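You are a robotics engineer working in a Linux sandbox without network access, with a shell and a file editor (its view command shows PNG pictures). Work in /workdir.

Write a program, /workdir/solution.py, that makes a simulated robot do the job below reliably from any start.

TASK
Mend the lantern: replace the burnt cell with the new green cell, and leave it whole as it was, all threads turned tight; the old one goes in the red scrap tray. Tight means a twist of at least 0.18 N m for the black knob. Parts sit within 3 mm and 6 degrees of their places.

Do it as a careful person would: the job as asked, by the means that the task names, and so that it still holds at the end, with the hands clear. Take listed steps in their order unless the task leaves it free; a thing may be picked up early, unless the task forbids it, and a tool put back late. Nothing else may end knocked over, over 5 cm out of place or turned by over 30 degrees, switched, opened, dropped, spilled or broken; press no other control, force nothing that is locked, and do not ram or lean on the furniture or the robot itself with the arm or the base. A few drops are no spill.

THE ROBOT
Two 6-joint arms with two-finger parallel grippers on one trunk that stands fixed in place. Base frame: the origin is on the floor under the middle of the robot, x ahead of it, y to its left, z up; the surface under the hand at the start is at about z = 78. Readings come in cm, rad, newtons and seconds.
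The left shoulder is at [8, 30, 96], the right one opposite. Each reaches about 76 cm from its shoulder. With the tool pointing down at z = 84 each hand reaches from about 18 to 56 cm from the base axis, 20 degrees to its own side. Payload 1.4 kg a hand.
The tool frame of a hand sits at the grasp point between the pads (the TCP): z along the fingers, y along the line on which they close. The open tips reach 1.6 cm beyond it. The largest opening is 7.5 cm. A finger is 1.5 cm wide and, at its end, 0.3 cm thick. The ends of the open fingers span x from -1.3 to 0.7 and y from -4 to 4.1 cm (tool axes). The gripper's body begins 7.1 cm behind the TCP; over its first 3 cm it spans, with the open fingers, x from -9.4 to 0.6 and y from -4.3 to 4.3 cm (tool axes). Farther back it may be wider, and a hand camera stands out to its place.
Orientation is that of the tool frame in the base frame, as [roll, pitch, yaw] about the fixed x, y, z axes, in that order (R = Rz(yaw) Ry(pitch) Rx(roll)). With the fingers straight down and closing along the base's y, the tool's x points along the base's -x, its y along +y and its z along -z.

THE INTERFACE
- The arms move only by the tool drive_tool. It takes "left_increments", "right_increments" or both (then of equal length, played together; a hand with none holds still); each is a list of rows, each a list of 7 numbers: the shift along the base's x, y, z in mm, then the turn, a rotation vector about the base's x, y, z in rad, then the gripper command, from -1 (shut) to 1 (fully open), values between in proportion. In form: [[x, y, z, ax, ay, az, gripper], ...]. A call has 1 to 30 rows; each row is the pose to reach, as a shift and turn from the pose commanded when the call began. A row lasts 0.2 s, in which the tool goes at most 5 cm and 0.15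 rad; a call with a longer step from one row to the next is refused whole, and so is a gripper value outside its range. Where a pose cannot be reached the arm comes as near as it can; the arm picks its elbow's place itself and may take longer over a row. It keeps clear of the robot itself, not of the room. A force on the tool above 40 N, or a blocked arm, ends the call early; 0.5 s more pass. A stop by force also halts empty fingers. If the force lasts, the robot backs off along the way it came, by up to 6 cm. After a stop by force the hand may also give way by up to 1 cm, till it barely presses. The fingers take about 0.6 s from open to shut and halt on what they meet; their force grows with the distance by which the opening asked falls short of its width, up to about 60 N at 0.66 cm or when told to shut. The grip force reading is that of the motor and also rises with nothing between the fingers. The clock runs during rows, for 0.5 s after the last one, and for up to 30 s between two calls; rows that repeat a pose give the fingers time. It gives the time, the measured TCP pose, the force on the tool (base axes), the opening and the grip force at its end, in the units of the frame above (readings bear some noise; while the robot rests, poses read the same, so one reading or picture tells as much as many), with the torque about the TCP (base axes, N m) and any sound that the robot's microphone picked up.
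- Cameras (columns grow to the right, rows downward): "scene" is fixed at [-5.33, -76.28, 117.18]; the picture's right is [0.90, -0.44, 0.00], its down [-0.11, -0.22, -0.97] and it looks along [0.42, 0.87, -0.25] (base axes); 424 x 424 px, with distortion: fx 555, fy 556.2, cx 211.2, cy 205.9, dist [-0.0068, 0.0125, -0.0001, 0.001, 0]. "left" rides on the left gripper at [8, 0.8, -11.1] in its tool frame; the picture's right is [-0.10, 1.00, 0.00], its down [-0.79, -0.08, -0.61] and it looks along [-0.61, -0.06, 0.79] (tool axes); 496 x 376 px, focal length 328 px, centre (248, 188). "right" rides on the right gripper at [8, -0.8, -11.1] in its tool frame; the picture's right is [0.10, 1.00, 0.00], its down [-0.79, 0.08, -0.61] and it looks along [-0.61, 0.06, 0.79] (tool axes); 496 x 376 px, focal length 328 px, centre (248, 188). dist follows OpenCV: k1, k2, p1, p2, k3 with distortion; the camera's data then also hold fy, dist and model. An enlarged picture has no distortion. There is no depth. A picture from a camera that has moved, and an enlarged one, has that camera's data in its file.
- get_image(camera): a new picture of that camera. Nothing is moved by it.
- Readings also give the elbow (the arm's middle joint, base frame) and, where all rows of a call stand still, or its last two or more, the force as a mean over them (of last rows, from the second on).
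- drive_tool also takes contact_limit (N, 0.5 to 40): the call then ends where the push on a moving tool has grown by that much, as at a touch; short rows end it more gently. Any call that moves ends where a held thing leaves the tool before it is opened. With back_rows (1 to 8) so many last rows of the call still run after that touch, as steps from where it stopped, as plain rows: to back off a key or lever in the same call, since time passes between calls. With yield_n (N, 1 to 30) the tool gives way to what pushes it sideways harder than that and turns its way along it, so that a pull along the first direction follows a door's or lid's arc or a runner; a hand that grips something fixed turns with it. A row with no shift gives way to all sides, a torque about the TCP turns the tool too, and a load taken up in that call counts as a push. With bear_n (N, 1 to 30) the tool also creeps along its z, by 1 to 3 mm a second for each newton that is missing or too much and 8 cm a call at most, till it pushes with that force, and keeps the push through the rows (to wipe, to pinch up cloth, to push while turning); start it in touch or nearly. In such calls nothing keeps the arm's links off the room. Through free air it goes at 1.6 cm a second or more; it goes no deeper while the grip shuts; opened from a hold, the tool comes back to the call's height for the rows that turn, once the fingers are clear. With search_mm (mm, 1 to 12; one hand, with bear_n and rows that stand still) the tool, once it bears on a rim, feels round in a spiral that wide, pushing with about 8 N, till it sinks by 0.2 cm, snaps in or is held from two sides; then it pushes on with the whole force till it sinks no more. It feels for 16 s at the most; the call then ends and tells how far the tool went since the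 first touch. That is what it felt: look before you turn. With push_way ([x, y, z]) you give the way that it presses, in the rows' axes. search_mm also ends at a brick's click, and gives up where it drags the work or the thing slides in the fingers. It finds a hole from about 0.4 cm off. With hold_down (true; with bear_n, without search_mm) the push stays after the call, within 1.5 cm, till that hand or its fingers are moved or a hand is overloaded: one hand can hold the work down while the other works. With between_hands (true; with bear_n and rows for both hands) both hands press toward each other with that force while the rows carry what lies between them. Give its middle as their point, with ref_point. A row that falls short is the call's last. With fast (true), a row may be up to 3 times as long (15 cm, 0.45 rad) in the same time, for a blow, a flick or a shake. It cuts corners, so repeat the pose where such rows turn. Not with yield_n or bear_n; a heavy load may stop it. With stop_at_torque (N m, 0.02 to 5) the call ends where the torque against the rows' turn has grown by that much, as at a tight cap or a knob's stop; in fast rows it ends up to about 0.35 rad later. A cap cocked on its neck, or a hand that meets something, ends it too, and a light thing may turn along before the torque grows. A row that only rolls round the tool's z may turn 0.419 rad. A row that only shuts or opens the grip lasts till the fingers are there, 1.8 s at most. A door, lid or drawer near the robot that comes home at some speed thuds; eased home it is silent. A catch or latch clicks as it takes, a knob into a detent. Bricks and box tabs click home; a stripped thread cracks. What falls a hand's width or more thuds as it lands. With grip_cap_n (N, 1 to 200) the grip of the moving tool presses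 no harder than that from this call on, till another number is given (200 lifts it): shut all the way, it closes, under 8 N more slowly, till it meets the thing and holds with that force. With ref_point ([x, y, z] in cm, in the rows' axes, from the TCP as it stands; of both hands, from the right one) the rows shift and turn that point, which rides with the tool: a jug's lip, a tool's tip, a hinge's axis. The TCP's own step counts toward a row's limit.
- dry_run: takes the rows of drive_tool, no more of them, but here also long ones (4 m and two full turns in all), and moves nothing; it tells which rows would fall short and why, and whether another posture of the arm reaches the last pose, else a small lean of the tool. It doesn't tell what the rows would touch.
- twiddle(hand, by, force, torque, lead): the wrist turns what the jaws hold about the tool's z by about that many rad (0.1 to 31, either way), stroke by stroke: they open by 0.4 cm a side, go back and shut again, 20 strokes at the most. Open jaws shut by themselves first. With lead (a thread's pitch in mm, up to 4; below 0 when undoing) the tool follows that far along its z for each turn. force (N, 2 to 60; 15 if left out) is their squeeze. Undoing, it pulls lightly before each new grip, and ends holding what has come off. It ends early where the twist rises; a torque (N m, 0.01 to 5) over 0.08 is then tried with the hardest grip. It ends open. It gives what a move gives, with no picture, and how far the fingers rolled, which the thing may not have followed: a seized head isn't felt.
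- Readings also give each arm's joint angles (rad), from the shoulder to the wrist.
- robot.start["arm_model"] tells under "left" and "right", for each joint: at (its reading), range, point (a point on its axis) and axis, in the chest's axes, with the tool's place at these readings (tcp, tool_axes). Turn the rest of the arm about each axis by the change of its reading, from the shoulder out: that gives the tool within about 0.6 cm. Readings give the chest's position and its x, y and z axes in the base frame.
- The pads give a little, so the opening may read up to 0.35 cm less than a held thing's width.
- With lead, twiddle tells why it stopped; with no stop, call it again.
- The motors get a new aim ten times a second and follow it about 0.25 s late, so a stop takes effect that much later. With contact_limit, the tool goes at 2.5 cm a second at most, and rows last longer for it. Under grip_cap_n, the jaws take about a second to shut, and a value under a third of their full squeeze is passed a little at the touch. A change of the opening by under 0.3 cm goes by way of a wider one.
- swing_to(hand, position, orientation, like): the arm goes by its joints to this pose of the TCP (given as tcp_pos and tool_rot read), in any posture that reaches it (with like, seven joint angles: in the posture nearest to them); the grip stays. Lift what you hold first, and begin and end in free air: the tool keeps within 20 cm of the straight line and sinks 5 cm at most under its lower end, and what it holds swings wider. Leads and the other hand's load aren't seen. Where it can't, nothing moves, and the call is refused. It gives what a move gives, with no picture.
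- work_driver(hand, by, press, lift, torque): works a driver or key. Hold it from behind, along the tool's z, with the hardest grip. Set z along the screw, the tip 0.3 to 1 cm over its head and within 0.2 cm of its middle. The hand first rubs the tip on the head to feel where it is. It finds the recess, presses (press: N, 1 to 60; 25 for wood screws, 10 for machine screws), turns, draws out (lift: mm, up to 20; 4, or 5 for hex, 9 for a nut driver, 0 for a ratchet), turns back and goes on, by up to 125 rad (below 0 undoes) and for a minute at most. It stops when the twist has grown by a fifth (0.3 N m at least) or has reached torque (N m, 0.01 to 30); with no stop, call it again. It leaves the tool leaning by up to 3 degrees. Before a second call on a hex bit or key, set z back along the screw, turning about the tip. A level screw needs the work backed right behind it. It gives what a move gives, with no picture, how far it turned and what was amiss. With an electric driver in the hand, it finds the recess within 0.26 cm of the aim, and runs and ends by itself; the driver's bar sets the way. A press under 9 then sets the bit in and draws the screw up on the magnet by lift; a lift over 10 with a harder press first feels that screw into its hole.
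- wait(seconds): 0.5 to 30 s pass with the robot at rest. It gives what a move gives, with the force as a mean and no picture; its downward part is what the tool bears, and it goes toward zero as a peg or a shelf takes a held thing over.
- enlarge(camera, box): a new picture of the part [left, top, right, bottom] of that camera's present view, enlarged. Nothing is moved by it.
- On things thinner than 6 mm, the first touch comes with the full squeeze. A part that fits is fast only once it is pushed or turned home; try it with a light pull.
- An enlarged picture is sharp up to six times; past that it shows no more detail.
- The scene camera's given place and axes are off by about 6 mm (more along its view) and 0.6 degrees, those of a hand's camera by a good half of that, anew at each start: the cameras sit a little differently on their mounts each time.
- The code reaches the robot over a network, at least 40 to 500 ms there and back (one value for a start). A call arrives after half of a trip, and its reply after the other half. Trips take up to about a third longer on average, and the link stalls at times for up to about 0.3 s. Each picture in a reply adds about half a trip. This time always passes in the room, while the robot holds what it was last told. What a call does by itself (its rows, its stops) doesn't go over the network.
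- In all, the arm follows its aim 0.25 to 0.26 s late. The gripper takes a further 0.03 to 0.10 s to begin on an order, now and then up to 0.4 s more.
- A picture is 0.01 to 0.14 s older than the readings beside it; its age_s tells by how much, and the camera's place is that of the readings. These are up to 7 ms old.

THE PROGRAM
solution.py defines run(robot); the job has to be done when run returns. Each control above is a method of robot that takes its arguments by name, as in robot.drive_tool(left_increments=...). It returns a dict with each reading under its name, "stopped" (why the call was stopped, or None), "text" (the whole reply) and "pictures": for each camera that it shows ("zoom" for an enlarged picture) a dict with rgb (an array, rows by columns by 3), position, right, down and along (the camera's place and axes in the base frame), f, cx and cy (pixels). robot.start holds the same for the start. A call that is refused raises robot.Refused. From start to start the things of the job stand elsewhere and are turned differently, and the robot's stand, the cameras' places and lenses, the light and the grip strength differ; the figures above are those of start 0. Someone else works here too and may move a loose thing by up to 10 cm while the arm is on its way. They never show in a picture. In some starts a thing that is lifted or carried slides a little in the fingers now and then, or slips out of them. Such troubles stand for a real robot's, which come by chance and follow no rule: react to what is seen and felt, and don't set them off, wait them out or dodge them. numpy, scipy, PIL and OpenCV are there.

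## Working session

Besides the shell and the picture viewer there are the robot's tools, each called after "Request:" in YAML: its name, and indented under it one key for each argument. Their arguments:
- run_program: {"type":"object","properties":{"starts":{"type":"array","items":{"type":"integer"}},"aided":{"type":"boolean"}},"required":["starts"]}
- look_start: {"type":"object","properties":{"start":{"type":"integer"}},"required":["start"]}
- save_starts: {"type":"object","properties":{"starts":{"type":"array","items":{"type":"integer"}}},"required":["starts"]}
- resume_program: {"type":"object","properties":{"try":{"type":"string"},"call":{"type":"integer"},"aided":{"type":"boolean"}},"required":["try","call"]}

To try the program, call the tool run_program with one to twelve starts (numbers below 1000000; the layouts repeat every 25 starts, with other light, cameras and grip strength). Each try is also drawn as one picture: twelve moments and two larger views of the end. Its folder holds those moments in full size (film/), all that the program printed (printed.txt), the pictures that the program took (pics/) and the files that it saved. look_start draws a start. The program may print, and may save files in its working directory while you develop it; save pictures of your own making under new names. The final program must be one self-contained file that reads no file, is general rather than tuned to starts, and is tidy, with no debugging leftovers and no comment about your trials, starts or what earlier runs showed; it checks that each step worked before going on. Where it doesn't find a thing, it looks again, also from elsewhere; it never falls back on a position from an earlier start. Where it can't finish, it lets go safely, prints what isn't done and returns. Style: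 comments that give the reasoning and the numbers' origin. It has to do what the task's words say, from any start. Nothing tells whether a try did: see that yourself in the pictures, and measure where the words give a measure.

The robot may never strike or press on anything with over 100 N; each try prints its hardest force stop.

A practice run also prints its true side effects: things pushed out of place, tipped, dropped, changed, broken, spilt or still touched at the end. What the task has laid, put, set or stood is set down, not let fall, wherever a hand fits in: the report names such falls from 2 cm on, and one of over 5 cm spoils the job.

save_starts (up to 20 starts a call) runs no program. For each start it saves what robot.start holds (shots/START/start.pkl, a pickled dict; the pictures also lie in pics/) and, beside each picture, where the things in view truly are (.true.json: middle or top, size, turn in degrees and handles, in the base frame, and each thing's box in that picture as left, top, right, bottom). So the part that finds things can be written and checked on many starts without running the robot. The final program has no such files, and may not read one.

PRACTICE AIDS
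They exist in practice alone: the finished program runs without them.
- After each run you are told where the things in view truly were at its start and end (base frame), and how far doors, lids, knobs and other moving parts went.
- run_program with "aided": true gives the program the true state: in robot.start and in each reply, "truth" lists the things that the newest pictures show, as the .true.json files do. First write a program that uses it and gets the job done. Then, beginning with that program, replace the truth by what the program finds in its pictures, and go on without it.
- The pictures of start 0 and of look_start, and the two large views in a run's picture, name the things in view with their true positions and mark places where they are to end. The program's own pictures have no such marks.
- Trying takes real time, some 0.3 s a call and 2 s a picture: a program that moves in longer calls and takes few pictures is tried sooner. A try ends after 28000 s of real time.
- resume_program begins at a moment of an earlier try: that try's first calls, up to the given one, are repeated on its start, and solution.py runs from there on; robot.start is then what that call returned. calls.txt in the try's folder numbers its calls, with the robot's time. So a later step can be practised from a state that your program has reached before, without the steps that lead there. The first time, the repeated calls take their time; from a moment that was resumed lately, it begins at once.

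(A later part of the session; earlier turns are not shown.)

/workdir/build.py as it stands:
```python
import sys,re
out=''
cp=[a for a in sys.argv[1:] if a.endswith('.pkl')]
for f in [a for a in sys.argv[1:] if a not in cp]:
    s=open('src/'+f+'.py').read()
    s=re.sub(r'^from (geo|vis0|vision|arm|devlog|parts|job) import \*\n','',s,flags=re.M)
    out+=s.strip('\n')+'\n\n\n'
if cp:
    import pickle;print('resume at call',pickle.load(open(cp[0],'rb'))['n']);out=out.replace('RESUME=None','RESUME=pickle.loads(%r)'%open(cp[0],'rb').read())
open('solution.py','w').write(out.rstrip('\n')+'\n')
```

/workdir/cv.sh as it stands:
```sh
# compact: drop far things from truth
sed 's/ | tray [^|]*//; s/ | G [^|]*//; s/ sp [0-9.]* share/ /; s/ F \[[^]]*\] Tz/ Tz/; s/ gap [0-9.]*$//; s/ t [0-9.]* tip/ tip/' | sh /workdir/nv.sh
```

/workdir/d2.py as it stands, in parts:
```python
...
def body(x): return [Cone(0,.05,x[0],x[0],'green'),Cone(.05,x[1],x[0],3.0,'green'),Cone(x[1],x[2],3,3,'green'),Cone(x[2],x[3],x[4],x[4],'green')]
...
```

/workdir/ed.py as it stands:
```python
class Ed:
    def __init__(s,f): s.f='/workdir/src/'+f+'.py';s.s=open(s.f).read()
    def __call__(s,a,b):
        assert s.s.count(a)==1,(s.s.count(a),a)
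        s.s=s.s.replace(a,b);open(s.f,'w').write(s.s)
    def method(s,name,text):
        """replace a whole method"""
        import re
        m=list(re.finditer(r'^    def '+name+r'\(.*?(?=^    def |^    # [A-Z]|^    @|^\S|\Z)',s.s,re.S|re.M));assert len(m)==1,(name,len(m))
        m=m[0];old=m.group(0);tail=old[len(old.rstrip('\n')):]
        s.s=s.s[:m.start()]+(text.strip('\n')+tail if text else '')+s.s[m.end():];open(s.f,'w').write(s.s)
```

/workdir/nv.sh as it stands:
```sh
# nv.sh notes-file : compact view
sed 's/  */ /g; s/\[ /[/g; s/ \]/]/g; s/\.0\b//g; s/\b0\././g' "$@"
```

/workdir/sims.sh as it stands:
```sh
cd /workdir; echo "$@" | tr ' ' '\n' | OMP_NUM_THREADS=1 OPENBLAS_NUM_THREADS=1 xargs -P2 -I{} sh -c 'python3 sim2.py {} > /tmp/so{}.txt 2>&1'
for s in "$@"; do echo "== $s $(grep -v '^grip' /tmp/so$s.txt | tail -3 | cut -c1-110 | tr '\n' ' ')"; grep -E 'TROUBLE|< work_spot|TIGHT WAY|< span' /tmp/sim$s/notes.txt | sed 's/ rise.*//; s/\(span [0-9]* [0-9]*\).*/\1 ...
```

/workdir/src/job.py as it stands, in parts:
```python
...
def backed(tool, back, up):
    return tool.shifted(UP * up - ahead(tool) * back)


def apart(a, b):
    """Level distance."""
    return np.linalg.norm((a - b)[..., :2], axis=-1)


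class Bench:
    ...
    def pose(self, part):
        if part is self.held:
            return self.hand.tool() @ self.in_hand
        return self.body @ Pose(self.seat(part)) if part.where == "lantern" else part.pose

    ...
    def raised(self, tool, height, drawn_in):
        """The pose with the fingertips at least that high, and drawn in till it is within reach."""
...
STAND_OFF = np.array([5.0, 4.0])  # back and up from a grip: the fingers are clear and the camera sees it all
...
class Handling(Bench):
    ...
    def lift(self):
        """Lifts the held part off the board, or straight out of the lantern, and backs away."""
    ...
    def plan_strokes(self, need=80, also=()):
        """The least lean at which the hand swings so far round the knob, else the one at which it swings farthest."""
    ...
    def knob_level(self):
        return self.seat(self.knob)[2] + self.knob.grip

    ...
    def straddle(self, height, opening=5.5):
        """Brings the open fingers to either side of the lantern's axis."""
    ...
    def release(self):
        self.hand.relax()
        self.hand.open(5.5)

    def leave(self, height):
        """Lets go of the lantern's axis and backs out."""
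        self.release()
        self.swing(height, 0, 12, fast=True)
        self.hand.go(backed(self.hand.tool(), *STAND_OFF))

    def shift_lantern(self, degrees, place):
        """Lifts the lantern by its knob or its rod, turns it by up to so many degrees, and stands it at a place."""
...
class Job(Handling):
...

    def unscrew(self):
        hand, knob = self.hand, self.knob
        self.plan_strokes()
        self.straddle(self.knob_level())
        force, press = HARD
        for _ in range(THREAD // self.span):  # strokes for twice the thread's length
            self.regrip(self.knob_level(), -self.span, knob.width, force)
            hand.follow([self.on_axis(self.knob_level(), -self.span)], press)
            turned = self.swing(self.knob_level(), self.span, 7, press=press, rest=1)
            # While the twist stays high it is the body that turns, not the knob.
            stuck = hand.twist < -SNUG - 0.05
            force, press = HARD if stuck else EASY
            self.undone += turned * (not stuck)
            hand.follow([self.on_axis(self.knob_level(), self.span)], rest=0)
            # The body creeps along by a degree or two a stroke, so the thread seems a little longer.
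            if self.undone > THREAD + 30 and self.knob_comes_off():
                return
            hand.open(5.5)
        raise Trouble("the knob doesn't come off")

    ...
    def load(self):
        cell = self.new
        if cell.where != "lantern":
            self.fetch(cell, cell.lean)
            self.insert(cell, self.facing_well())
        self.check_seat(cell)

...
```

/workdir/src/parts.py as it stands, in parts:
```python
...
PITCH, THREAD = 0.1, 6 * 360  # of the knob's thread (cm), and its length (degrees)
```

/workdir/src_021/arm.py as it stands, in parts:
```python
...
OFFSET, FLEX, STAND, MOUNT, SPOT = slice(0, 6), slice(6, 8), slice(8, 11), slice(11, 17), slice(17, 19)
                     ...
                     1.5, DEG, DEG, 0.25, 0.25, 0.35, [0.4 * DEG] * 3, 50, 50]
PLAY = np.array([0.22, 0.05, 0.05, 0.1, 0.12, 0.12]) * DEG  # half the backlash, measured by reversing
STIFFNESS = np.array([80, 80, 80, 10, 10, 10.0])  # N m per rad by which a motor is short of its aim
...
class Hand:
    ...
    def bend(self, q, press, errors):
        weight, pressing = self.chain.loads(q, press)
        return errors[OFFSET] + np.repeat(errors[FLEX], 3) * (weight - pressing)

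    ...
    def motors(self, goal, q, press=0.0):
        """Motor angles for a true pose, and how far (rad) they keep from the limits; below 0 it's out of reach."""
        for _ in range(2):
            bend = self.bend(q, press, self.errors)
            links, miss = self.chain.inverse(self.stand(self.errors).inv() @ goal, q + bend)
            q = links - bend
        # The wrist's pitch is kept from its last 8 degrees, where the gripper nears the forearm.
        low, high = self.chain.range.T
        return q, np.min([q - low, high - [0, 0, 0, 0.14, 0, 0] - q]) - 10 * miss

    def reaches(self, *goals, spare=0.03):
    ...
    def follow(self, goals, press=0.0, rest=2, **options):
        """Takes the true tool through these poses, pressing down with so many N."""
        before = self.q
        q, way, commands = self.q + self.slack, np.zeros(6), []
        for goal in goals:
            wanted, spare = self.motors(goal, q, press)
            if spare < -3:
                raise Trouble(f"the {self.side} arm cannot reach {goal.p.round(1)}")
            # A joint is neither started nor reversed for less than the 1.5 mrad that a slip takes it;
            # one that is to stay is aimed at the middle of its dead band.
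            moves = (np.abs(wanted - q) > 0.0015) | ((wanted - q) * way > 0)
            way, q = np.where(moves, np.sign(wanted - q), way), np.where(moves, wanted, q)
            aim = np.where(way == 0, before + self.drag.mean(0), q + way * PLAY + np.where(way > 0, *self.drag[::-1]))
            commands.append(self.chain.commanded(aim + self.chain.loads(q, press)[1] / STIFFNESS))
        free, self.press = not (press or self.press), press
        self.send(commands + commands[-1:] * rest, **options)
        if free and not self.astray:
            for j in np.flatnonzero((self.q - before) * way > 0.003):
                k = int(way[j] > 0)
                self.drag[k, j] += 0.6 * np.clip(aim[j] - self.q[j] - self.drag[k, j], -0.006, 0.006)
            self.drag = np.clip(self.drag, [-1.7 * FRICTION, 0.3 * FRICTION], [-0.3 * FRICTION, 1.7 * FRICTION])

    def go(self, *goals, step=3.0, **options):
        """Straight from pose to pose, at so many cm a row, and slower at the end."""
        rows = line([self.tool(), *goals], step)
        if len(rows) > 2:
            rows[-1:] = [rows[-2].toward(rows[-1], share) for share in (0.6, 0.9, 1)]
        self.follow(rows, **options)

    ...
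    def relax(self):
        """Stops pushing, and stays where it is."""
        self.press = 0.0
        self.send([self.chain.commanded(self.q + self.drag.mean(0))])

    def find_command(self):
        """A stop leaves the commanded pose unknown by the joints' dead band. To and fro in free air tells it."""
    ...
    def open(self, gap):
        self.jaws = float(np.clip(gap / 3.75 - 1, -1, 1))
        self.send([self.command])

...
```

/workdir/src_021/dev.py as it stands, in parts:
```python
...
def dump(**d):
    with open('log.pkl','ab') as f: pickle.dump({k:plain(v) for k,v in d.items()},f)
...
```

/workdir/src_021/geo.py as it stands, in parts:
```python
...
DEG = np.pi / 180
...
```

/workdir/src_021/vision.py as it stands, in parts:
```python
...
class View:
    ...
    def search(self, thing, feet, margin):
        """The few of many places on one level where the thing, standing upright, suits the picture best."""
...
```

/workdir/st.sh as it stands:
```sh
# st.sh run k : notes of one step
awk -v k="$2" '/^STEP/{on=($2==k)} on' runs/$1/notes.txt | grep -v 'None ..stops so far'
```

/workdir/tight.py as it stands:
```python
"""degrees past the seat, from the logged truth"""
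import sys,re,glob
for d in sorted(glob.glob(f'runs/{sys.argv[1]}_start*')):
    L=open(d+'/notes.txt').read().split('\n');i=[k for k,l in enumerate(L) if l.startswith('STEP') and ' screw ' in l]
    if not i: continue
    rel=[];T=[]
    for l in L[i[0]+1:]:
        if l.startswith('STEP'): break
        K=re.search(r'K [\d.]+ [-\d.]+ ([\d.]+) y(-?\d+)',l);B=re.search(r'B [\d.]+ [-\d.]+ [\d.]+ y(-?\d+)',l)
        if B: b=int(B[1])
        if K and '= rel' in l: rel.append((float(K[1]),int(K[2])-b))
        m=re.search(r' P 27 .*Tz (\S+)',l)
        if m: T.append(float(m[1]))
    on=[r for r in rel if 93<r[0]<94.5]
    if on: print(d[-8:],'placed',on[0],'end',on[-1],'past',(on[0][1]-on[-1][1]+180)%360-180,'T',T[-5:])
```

```bash
cd /workdir; cat > walk.py <<'E'
import re,glob,sys,numpy as np
np.set_printoptions(precision=2,suppress=True,linewidth=220)
V=lambda s:np.array(s.split(),float)
for d in sorted(sum((glob.glob(f'runs/{r}_start*') for r in sys.argv[1:]),[])):
  for step in(4,12):
    k=0;S=[];E=[];B=[];span=None;n=0
    for l in open(d+'/notes.txt'):
        if l.startswith('STEP'): k=int(l.split()[1])
        if k!=step: continue
        m=re.search(r'< span (\d+) (\d+) \[(.*?)\]',l)
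        if m and not span: span=int(m[1]),int(m[2]),V(m[3])
        if 'shut' in l: n=0
        m=re.search(r'B ([\d.]+) ([-\d.]+) ([\d.]+) y([-\d]+)',l)
        if m: B.append([float(m[1]),float(m[2]),float(m[4])])
        m=re.search(r'tip \[(.*?)\] err \[(.*?)\] \[(.*?)\] P 18 F \[(.*?)\]',l)
        if m:
            yaw=np.radians(span[0]*(1 if (n==0)==(step==12) else -1));e=V(m[2]);c,s=np.cos(yaw),np.sin(yaw)
            (S if n==0 else E).append([c*e[0]-s*e[1],s*e[0]+c*e[1],e[2],V(m[4])[2]]);n+=1
    if S and E and B: print(d[5:].replace('start',''),'%2d'%step,span[:2],'flex',span[2][6:],'start',np.median(S,0),'end',np.median(E,0),'walk',np.array(B[-1])-B[0])
E
python3 walk.py 019 021 022 | sh nv.sh | cut -c1-170
```

```text
019_76 4 (75, 15) flex [.08 .86] start [.05 -.01 .15 21.5] end [.15 -.05 .2 18.] walk [.3 . 4.]
019_76 12 (75, 15) flex [.06 .63] start [.1 -.02 .12 21.] end [.16 -.13 .07 17.] walk [-.1 .4 -6.]
019_77 4 (80, 15) flex [.03 .72] start [.08 -. -.01 20.] end [.09 .31 .03 17.] walk [. -.2 5.]
019_77 12 (85, 15) flex [-.02 .45] start [-.08 .02 -.3 11.5] end [-.01 -.22 -.41 14.] walk [-.8 .5 -9.]
019_78 4 (95, 15) flex [.01 .77] start [-.02 -.04 -.1 20.] end [.07 -.04 -.08 16.] walk [-.2 . 5.]
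019_78 12 (95, 15) flex [-. .68] start [-.23 .02 -.27 14.5] end [-.33 -.23 -.4 13.5] walk [-.4 .5 -8.]
019_81 4 (80, 15) flex [.08 .72] start [.07 .02 -.02 20.] end [.1 -.07 -.01 17.] walk [. .1 6.]
019_81 12 (85, 15) flex [-. .44] start [-.22 -.01 -.47 8.5] end [-.23 -.15 -.65 13.] walk [-.1 1.3 -8.]
019_83 4 (85, 15) flex [.04 .74] start [-.1 -.02 -.22 20.5] end [.06 .02 -.07 16.5] walk [-.1 . 4.]
019_83 12 (90, 15) flex [.02 .6] start [-.01 -.01 -.19 18.] end [-.03 -.07 -.29 16.] walk [-.6 .5 -5.]
019_84 4 (85, 15) flex [.01 .71] start [.06 . -.08 18.] end [.14 -.04 -.06 16.] walk [. . 5.]
019_84 12 (85, 15) flex [-.02 .53] start [-.14 .01 -.23 14.5] end [-.13 -.26 -.32 14.5] walk [-.5 .5 -11.]
019_85 4 (80, 15) flex [.06 .86] start [.07 .02 .07 22.] end [.16 .37 .14 18.] walk [-.1 -.2 5.]
019_85 12 (85, 15) flex [.04 .78] start [.09 -.01 -.3 14.] end [.12 -.17 -.36 14.] walk [-1. .6 -14.]
019_89 4 (95, 15) flex [.03 .68] start [-.03 -.01 -.03 20.] end [-. .04 -.01 17.] walk [-.1 . 5.]
019_89 12 (95, 15) flex [-.04 .38] start [-.21 -.01 -.33 10.] end [-.3 -.01 -.49 14.] walk [-.1 .7 -8.]
019_92 4 (80, 15) flex [.01 .88] start [.01 .05 -.09 17.] end [.15 .06 -.08 16.] walk [.1 -.2 5.]
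019_92 12 (80, 15) flex [.03 .88] start [.09 .04 .04 21.] end [.07 -.42 . 16.5] walk [-.3 1.3 -14.]
019_97 4 (95, 15) flex [.06 .94] start [.01 -.03 .09 20.] end [.05 .12 .1 17.] walk [-.2 -.3 6.]
019_97 12 (95, 15) flex [.02 .85] start [-.03 -.02 -.17 16.] end [.04 -.07 -.3 15.] walk [-.9 .8 -13.]
019_98 4 (95, 15) flex [.05 .89] start [.12 -.03 -.03 20.] end [.21 .06 .05 17.] walk [-.4 .2 5.]
019_98 12 (95, 15) flex [.01 .75] start [-.04 -.05 -.11 19.] end [-.08 -.22 -.17 14.5] walk [-.9 . -11.]
019_99 4 (90, 15) flex [.02 .82] start [-.03 .02 -.16 18.] end [-.04 .24 -.17 16.] walk [-.1 -.2 5.]
019_99 12 (95, 15) flex [-.02 .61] start [-.14 -. -.21 16.] end [-.06 -.06 -.33 14.] walk [-1.3 .1 -18.]
021_125 4 (100, 15) flex [-.02 .81] start [-.01 -.06 -.46 15.] end [.1 -.03 -.58 14.] walk [-1. 1.4 25.]
021_129 4 (85, 15) flex [.03 .63] start [-. .02 -.06 21.] end [.01 .16 . 17.] walk [.1 . 4.]
021_129 12 (85, 15) flex [-. .43] start [.03 .02 -.15 18.] end [.09 .17 -.25 15.] walk [-.8 -.2 -5.]
021_130 4 (95, 15) flex [.04 .95] start [-.04 -.03 -.08 19.] end [-.01 .12 -.11 16.] walk [-.4 .1 5.]
021_130 12 (100, 15) flex [.01 .85] start [-.02 -.01 -.37 11.] end [-.16 -.23 -.52 13.5] walk [-4.1 1.3 -38.]
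021_133 4 (85, 15) flex [.02 .92] start [-.04 -. -.17 20.] end [.08 .28 -.12 16.] walk [-.3 -.1 5.]
021_133 12 (90, 15) flex [.02 .84] start [.06 .03 -.13 17.] end [.05 -.25 -.22 16.] walk [-.6 .6 -11.]
021_134 4 (85, 15) flex [.02 .67] start [.01 .03 -.04 21.] end [.04 .25 .01 16.5] walk [. -.2 5.]
021_134 12 (85, 15) flex [-.02 .41] start [-.16 -.01 -.23 9.5] end [-.14 -.33 -.39 15.5] walk [-2.3 .1 -5.]
021_135 4 (80, 15) flex [.06 .85] start [.03 .03 .04 20.] end [.12 .24 .07 17.] walk [. -.2 5.]
021_135 12 (85, 15) flex [.03 .69] start [.08 -. -.17 16.5] end [.07 -.07 -.23 15.5] walk [-1. .6 -8.]
021_138 4 (80, 15) flex [-.01 .68] start [.03 .02 -.07 19.] end [.13 .2 -.07 17.] walk [-.1 . 4.]
021_138 12 (85, 15) flex [.04 .68] start [.1 -.01 .01 22.] end [.21 -.25 -.03 16.] walk [-1.3 1.4 -18.]
021_139 4 (90, 15) flex [.03 .75] start [.03 -.01 -.15 18.] end [.1 .01 -.11 16.] walk [-.3 .2 6.]
021_139 12 (95, 15) flex [-.03 .47] start [-.2 . -.38 7.5] end [-.35 -.24 -.57 13.] walk [-2.1 .9 -34.]
021_140 4 (80, 15) flex [.06 .7] start [.02 .02 .07 22.] end [.09 .06 .15 18.] walk [.2 -.1 4.]
021_140 12 (85, 15) flex [.01 .41] start [-.05 . -.13 17.] end [-.03 -.15 -.23 16.] walk [-1. .4 -11.]
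021_142 4 (80, 15) flex [.04 .76] start [.01 .03 .1 23.] end [.16 -.05 .18 17.] walk [.2 -.2 5.]
021_142 12 (85, 15) flex [.04 .64] start [.02 .02 -.03 18.5] end [.05 -.14 -.09 16.] walk [-.2 .5 -6.]
021_143 4 (80, 15) flex [.04 .56] start [. .01 .01 21.] end [.11 -. .1 17.] walk [.2 -.2 5.]
021_143 12 (85, 15) flex [-.02 .24] start [-.14 . -.29 14.5] end [-.2 -.32 -.39 14.] walk [-1.2 .7 -19.]
021_144 4 (85, 15) flex [.03 .64] start [-.01 -.03 -.15 17.5] end [.04 .22 -.14 16.] walk [-.6 .1 6.]
021_144 12 (90, 15) flex [-.03 .34] start [-.2 -.01 -.27 13.] end [-.2 -.19 -.39 14.] walk [-1.5 1.5 -36.]
022_125 12 (100, 15) flex [-.07 .98] start [-.16 .02 -.85 4.] end [-.31 -.15 -1.08 9.] walk [-8.9 3.6 203.]
```

```bash
cd /workdir; python3 walk.py 017 018 019 021 022 > /tmp/w.txt 2>&1; cat > t28.py <<'E'
import re,numpy as np
np.set_printoptions(precision=3,suppress=True,linewidth=220)
R=[]
for l in open('/tmp/w.txt'):
    v=[np.array(x.split(),float) for x in re.findall(r'\[(.*?)\]',l)]
    if len(v)==4: R.append(np.r_[int(l.split()[1]),v[0],v[1],v[2],v[3]])
R=np.array(R);print(len(R))
for step in(4,12):
  S=R[R[:,0]==step];A=np.c_[np.ones(len(S)),S[:,1:3]]
  for name,c in(('rad0',3),('z0',5),('F0',6),('rad1',7),('tan1',8),('z1',9),('F1',10),('walkx',11)):
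    x=np.linalg.lstsq(A,S[:,c],rcond=None)[0];print(step,name,x,'sd %.2f -> %.2f'%(S[:,c].std(),(S[:,c]-A@x).std()))
print(np.polyfit(R[:,9],R[:,10],1))
E
python3 t28.py
```

```text
70
4 rad0 [ 0.019  0.297 -0.018] sd 0.05 -> 0.05
4 z0 [-0.022  3.393 -0.194] sd 0.12 -> 0.08
4 F0 [20.209 49.139 -2.674] sd 1.67 -> 1.19
4 rad1 [0.067 0.243 0.018] sd 0.06 -> 0.06
4 tan1 [-0.07  -0.888  0.265] sd 0.12 -> 0.11
4 z1 [ 0.04   4.719 -0.286] sd 0.15 -> 0.10
4 F1 [16.963 23.023 -1.543] sd 0.75 -> 0.50
4 walkx [ 0.442  6.856 -1.09 ] sd 0.39 -> 0.34
12 rad0 [-0.119  2.632  0.086] sd 0.10 -> 0.06
12 z0 [-0.053  5.162 -0.303] sd 0.17 -> 0.10
12 F0 [ 15.559 116.772  -1.612] sd 4.16 -> 2.60
12 rad1 [-0.071  3.787 -0.012] sd 0.14 -> 0.09
12 tan1 [-0.179  0.361  0.032] sd 0.12 -> 0.12
12 z1 [-0.139  6.497 -0.339] sd 0.21 -> 0.12
12 F1 [16.232 45.187 -3.029] sd 1.46 -> 0.82
12 walkx [ 1.67  38.71  -4.745] sd 1.58 -> 1.08
[ 6.112 16.597]
```

```bash
cd /workdir; grep -B22 -A4 '!! 643' runs/022_start125/notes.txt | sed 's/||.*//' | sh nv.sh | cut -c1-260; python3 - <<'E'
import re,glob,numpy as np
T=[]
for f in glob.glob('/workdir/runs/0[12][189]_start*/notes.txt'):
    for l in open(f):
        m=re.search(r'mv (\d+) t \S+ tip \[(.*?)\]',l)
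        if m:
            p=np.array(m[2].split(),float)
            if p[1]>-20: T.append((np.hypot(p[0]-6,p[1]-30),*p,f.split('/')[-2]))
T.sort();print(*[('%.1f'%t[0],*map(float,t[1:4]),t[4]) for t in T[:8]],sep='\n')
E
```

```text
 > regrip 14 100 2.8 60
 mv 626 t 1050.7 tip [29.06 20.02 13.95] err [-.19 .21 -.12] [-.1 .3 -.3] P 0 F [-4. 3. -2.] Tz -.04 gap 5.45
 fit 627 lantern sp .6 share .21 foot [29.11 21.09 .12] tilt [4. -.7] moved [.28 .53 .1]
 fit 627 lantern sp .19999999999999998 share .09 foot [29.33 20.65 .03] tilt [.4 .] moved [.02 .19 .03]
 ## TROUBLE the lantern isn't where it was
 > free_hand
 mv 630 t 1055.4 tip [28.05 15.16 17.97] err [.04 . -.03] [.2 -.1 .3] P 0 F [-2. 4. -3.] Tz -.04 gap 7.46
 > take_stock
 mv 631 t 1060 tip [19.17 25.62 14.74] err [.13 .03 .31] [-.3 -.9 -.] P 0 F [3. -2. 3.] Tz .09 gap 7.46
 fit 632 lantern sp 1 share .23 foot [26.66 19.18 -.12] tilt [1.8 2.2] moved [-2.47 -.99 -.13]
 fit 632 lantern sp .3333333333333333 share .05 foot [29.45 20.43 .05] tilt [-. .] moved [.08 -.03 .05]
 ## TROUBLE the lantern isn't where it was
 > find lantern 1
 mv 633 t 1062.8 tip [26.5 21.81 22.98] err [.06 .09 -.02] [.3 -.4 .3] P 0 F [-3. 3. -3.] Tz -.07 gap 7.46
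 fit 634 lantern sp .8 share .39 foot [60.13 -.92 -.31] tilt [-1.7 -1.2] moved [-.42 .23 -.31]
 mv 635 t 1065.9 tip [17.92 11.32 23.04] err [.14 .2 .04] [-.1 -.6 .2] P 0 F [-1. 2. -4.] Tz .07 gap 7.46
 mv 637 t 1070.2 tip [27.3 35.74 23.04] err [.05 .04 .04] [.4 -.3 .] P 0 F [-3. -2. -4.] Tz -.07 gap 7.46
 mv 639 t 1073.2 tip [17.31 16.06 12.12] err [-.28 -.29 -.21] [-. .2 .2] P 0 F [-1. -. 2.] Tz .03 gap 7.46
 fit 640 lantern sp .8 share .83 foot [25.36 20.82 -.25] tilt [-10.6 -.3] moved [-.26 .25 -.38]
 fit 640 lantern sp .8 share .24 foot [41.12 27.45 -.31] tilt [.2 -.2] moved [.14 .19 -.31]
 mv 641 t 1076.3 tip [12.43 22.07 14.04] err [-.02 -.04 .05] [-. -.1 -.] P 0 F [-. -4. 2.] Tz .06 gap 7.46
 fit 642 lantern sp 1 share .91 foot [25.38 20.84 -.14] tilt [-11.4 -.6] moved [-.1 -.02 .08]
 !! 643 None ["left hand out of reach, approached as far as the arm can: row 2 (row 2: the arm would meet the robot's body; short by .6 cm and .035 rad)"]
 ## TROUBLE the arm was stopped: out of reach
 > free_hand
 ## TROUBLE the left arm cannot reach [8.9 24.4 98.4]
 > free_hand
('11.7', 16.93, 25.77, 22.2, '021_start134')
('12.5', 17.46, 25.12, 21.42, '021_start134')
('14.8', 17.13, 20.3, 21.04, '021_start130')
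('14.9', 20.11, 25.28, 18.9, '021_start134')
('15.2', 20.25, 24.72, 18.47, '021_start134')
('17.5', 20.23, 19.88, 17.47, '021_start130')
('17.5', 22.33, 23.67, 14.27, '021_start130')
('17.8', 23.41, 26.5, 15.24, '021_start142')
```

```bash
cd /workdir; cat > e9.py <<'E'
from ed import Ed
r=Ed('arm')
r('''PLAY = np.array(''','''# The learnt flex also stands in for whatever else changes with posture, so it isn't trusted under a load.
LOAD_FLEX = np.repeat([0.055, 0.75], 3) * DEG  # measured by pressing on a fixed point
PLAY = np.array(''')
r('''np.repeat(errors[FLEX], 3) * (weight - pressing)''','''np.repeat(errors[FLEX], 3) * weight - LOAD_FLEX * pressing''')
r('''        low, high = self.chain.range.T
        return q, np.min([q - low, high - [0, 0, 0, 0.14, 0, 0] - q]) - 10 * miss''','''        low, high = self.chain.range.T
        trunk = (np.linalg.norm((goal.p - self.shoulder)[:2]) - 15) / 20  # nearer than 15 cm, the arm meets it
        return q, min(np.min([q - low, high - [0, 0, 0, 0.14, 0, 0] - q]), trunk) - 10 * miss''')
r('''        """Takes the true tool through these poses, pressing down with so many N."""''','''        """Takes the true tool through these poses, pressing down with so many N, or bearing a load below 0."""''')
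r=Ed('job')
r('''    def unscrew(self):''','''    def keep_place(self):
        """Between two strokes: stands the lantern back if it has walked, as long as the knob can bear it."""
        if apart(self.body.p, self.work_place) > 2.5 and self.undone < THREAD - 180:
            self.leave(self.knob_level())
            self.shift_lantern(0, self.work_place)
            self.plan_strokes()
            self.straddle(self.knob_level())

    def unscrew(self):''')
r('''                return
            hand.open(5.5)
''','''                return
            hand.open(5.5)
            self.keep_place()
''')
r('''                    break
            self.release()
''','''                    break
            self.release()
            self.keep_place()
''')
r.method('free_hand','''
    def back_off(self, height):
        """Backs the hand out and up, to at least that height, and to no less than 20 cm from the shoulder."""
        tool = self.hand.tool()
        back = min(STAND_OFF[0], apart(tool.p, self.hand.shoulder) - 20)
        self.hand.go(self.raised(backed(tool, back, STAND_OFF[1]), height, 0), step=1.5)

    def free_hand(self):
        """After trouble: keeps what is still held, lets go of anything else, and backs away."""
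        hand = self.hand
        hand.relax()
        if self.held and abs(hand.gap - self.held.width) > 0.6:
            self.held.pose, self.held.where, self.held = self.pose(self.held), "lost", None
        if self.held:
            self.lift()
        else:
            hand.open(7.5)
            self.back_off(0)
        if hand.astray:
            self.back_off(12)
            hand.find_command()
''')
E
python3 e9.py; python3 build.py geo vision parts arm job dev; sh sims.sh 5 21 | cut -c1-400; python3 - <<'E'
import pickle
cp=pickle.load(open('/workdir/runs/022_start125/cp_12.pkl','rb'));print(cp['n'],cp['job'].keys())
cp['job']['work_place']=('V',cp['job']['body'][1]);pickle.dump(cp,open('/tmp/cp12.pkl','wb'))
E
python3 build.py geo vision parts arm job dev /tmp/cp12.pkl; sed -n '433,437p' runs/022_start125/calls.txt; head -3 runs/022_start125/calls.txt
```

```text
== 5 The lantern is mended. t 1085.8 cpu 51 turns -0.07 [{'name': 'black knob', 'centre': [48.5, 5.1, 92.6], 'yaw': 0}, {'name': 'lantern  
 < work_spot [42. 26. 78.8]; < span 50 20; < span 95 15; < TIGHT WAY -.4730855615049534 3; < span 95 15; < span 50 20;
== 21 The lantern is mended. t 933.0 cpu 41 turns -0.11 [{'name': 'black knob', 'centre': [43.4, 10.0, 92.6], 'yaw': 0}, {'name': 'lantern  
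 < work_spot [38. 14. 78.8]; < span 85 15; < span 100 15; < span 80 15;
435 dict_keys(['tower', 'hat', 'knob', 'burnt', 'new', 'body', 'button', 'anchor', 'held', 'in_hand', 'lean', 'undone', 'tray', 'bare', 'span', 'mount_known', 'work_place', 'jolted'])
resume at call 435
433 706.5 s drive_tool
434 708.9 s drive_tool
435 708.9 s get_image
436 710.2 s drive_tool
437 713.3 s drive_tool
1 3.2 s drive_tool
2 3.3 s get_image
3 5.7 s drive_tool
```

Request:
resume_program:
  try: "022_start125"
  call: 435
  aided: true

```text
start 125: the program ran to its end; ended at 1045 s after 190 calls; force stops 0; side effects: none; picture: runs/023_start125/film.png
truly, at the start (base frame, cm): green cell middle [31.6, -0.4, 82.0], turned 160.0 degrees; light tower middle [43.5, 15.0, 86.9], turned -90.0 degrees; lantern globe middle [43.5, 15.0, 88.5], turned -90.0 degrees; lantern hat middle [43.5, 15.0, 91.4], turned -90.0 degrees; black knob middle [43.5, 15.0, 93.4], turned -90.0 degrees; red scrap tray top [42.5, -13.5, 79.2], turned -90.0 degrees; lantern body middle [43.5, 15.0, 86.2], turned -90.0 degrees; grey rework board middle [42.5, 15.0, 79.5], turned -90.0 degrees; battery lead middle [42.5, -45.6, 79.0], turned to -0.0 degrees (shut 0.0, open 110.0); battery lead middle [43.4, -45.8, 79.1], turned to 0.0 degrees (shut 0.0, open 110.0); red scrap tray middle [42.5, -13.5, 80.5], turned -90.0 degrees; driver board middle [41.2, -48.2, 78.6], turned to -0.0 degrees (shut 0.0, open 170.0); battery middle [50.1, -48.0, 79.3], turned 3.0 degrees; driver board middle [47.7, -50.2, 78.6], turned to 0.0 degrees (shut 0.0, open 170.0); battery middle [54.7, -48.0, 79.3], turned 6.0 degrees; battery tray middle [46.5, -55.0, 79.1], turned -90.0 degrees
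truly, at the end (base frame, cm): light tower middle [43.2, 15.3, 86.9], turned -40.0 degrees; lantern globe middle [43.2, 15.3, 88.5], turned -41.0 degrees; lantern hat middle [43.2, 15.3, 91.4], turned -86.0 degrees; black knob middle [43.2, 15.3, 93.4], turned -169.0 degrees; burnt cell middle [44.3, -15.0, 82.4], turned 129.0 degrees; red scrap tray top [42.4, -13.5, 79.2], turned -90.0 degrees; battery middle [33.8, -48.0, 79.3], turned -4.0 degrees; driver board middle [35.9, -50.0, 78.6], turned to -0.0 degrees (shut 0.0, open 170.0); lantern body middle [43.2, 15.3, 86.2], turned -88.0 degrees; driver board middle [41.2, -48.2, 78.6], turned to -0.0 degrees (shut 0.0, open 170.0); grey rework board middle [42.4, 15.1, 79.5], turned -90.0 degrees; battery middle [43.7, -50.4, 79.3], turned 174.0 degrees; driver board middle [33.2, -59.8, 78.6], turned to -0.0 degrees (shut 0.0, open 170.0); battery middle [35.9, -61.6, 79.3], turned -173.0 degrees; driver board middle [47.7, -50.2, 78.6], turned to 0.0 degrees (shut 0.0, open 170.0); battery middle [50.1, -48.0, 79.3], turned 3.0 degrees
truly, parts that move: battery lead turns from 0 (shut) to 110 (open) degrees: -0 at the start, -0 to -0 on the way, -0 at the end; battery lead turns from 0 (shut) to 110 (open) degrees: 0 at the start, 0 to 0 on the way, 0 at the end; driver board turns from 0 (shut) to 170 (open) degrees: -0 at the start, -0 to -0 on the way, -0 at the end; driver board turns from 0 (shut) to 170 (open) degrees: 0 at the start, 0 to 0 on the way, 0 at the end; driver board turns from 0 (shut) to 170 (open) degrees: -0 at the start, -0 to -0 on the way, -0 at the end; driver board turns from 0 (shut) to 170 (open) degrees: -0 at the start, -0 to -0 on the way, -0 at the end
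The lantern is mended.
```

```bash
cd /workdir; python3 walk.py 023 | sh nv.sh; sh st.sh 023_start125 12 | grep -oE 'B [0-9.]+ [0-9.]+ [0-9.]+ y[-0-9]+( t[0-9]+)?|shut [0-9]+|> shift' | uniq | tr '\n' ';' | cut -c1-900; echo; python3 tight.py 023; grep -A22 '> shift_lantern' runs/023_start125/notes.txt | grep -E 'shift_l|mv|shut' | sed 's/ t [0-9.]* tip/ tip/' | sh nv.sh | cut -c1-150 | head -30
```

```text
023_125 12 (100, 15) flex [-.07 .98] start [.05 -.04 -.18 18.5] end [-. -.32 -.22 15.] walk [-2.9 .8 -46.]
B 41.6 17.3 86.2 y-90;shut 25;B 41.6 17.3 86.2 y-90;B 41.6 17.4 86.2 y-90;B 41.9 17.7 86.2 y-90;shut 40;B 41.8 17.7 86.2 y-90;shut 40;B 41.4 17.9 86.2 y-91;shut 40;B 41.4 17.9 86.2 y-92;shut 40;B 41.3 18 86.2 y-92;shut 40;B 41.2 18 86.2 y-93;shut 40;B 41.2 18 86.2 y-94;shut 40;B 41.1 18 86.2 y-94;shut 40;B 40.9 18 86.2 y-97;shut 40;B 40.8 18 86.2 y-98;shut 40;B 40.7 18 86.2 y-100;shut 60;B 39.4 18.3 86.2 y-121;shut 60;B 38.7 18.1 86.2 y-136;

start125 placed (94.4, -53) end (93.4, 279) past 28 T [-0.02, 0.28, 0.37, 0.42, 0.47]
 > shift_lantern 47.9 [40.1 14.38 78.8]
 mv 607 tip [30.54 19.75 17.88] err [-.11 .06 -.11] [.3 .1 .1] P 0 F [-4. 2. -3.] Tz -.06 gap 5.48
 mv 609 tip [35.19 17.72 14.03] err [-.03 .03 .05] [-.1 .1 -.1] P 0 F [-5. 3. -2.] Tz .02 gap 5.48
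 mv 610 tip [35.26 17.95 14.01] err [-.13 .07 .03] [.2 .1 .2] P 0 F [-4. 1. -3.] Tz .06 gap 5.48
 mv 612 tip [35.29 17.74 14.07] err [-.08 . .08] [.2 -. .1] P 0 F [-4. 2. -1.] Tz -.01 gap 5.48
 shut 40 2.71 35.4
 mv 614 tip [35.34 17.65 14.77] err [.02 -.02 -.22] [-. . .] P -2.4 F [-3. . -5.] Tz .01 gap 2.71
 mv 615 tip [39.81 14.45 14.86] err [-.01 .02 -.13] [-.3 -.2 -.4] P -2.4 F [-6. 2. -6.] Tz -.05 gap 2.71
 mv 616 tip [39.63 14.47 14.11] err [-.17 .04 .12] [.1 . -.2] P -2.4 F [-1. 2. .] Tz -.05 gap 2.71
 mv 617 tip [39.69 14.42 14.06] err [-.12 -.01 .57] [-.1 -.1 -.2] P .5 F [1. -1. 7.] Tz -.06 gap 2.71
 mv 620 tip [39.81 14.6 13.9] err [-.04 .01 -.09] [-.2 .1 .1] P 0 F [4. -2. 2.] Tz .03 gap 5.51
 mv 621 tip [35.34 16.77 17.94] err [.02 .13 .04] [.1 -.1 -.1] P 0 F [4. -3. 2.] Tz .04 gap 5.51
 mv 622 tip [29.98 20.03 14.52] err [. -.03 .18] [.1 .2 .1] P 0 F [3. -2. 2.] Tz .07 gap 5.51
```

```bash
cd /workdir; python3 build.py geo vision parts arm job dev; grep -c 'RESUME=None' solution.py
```

```text
1
```

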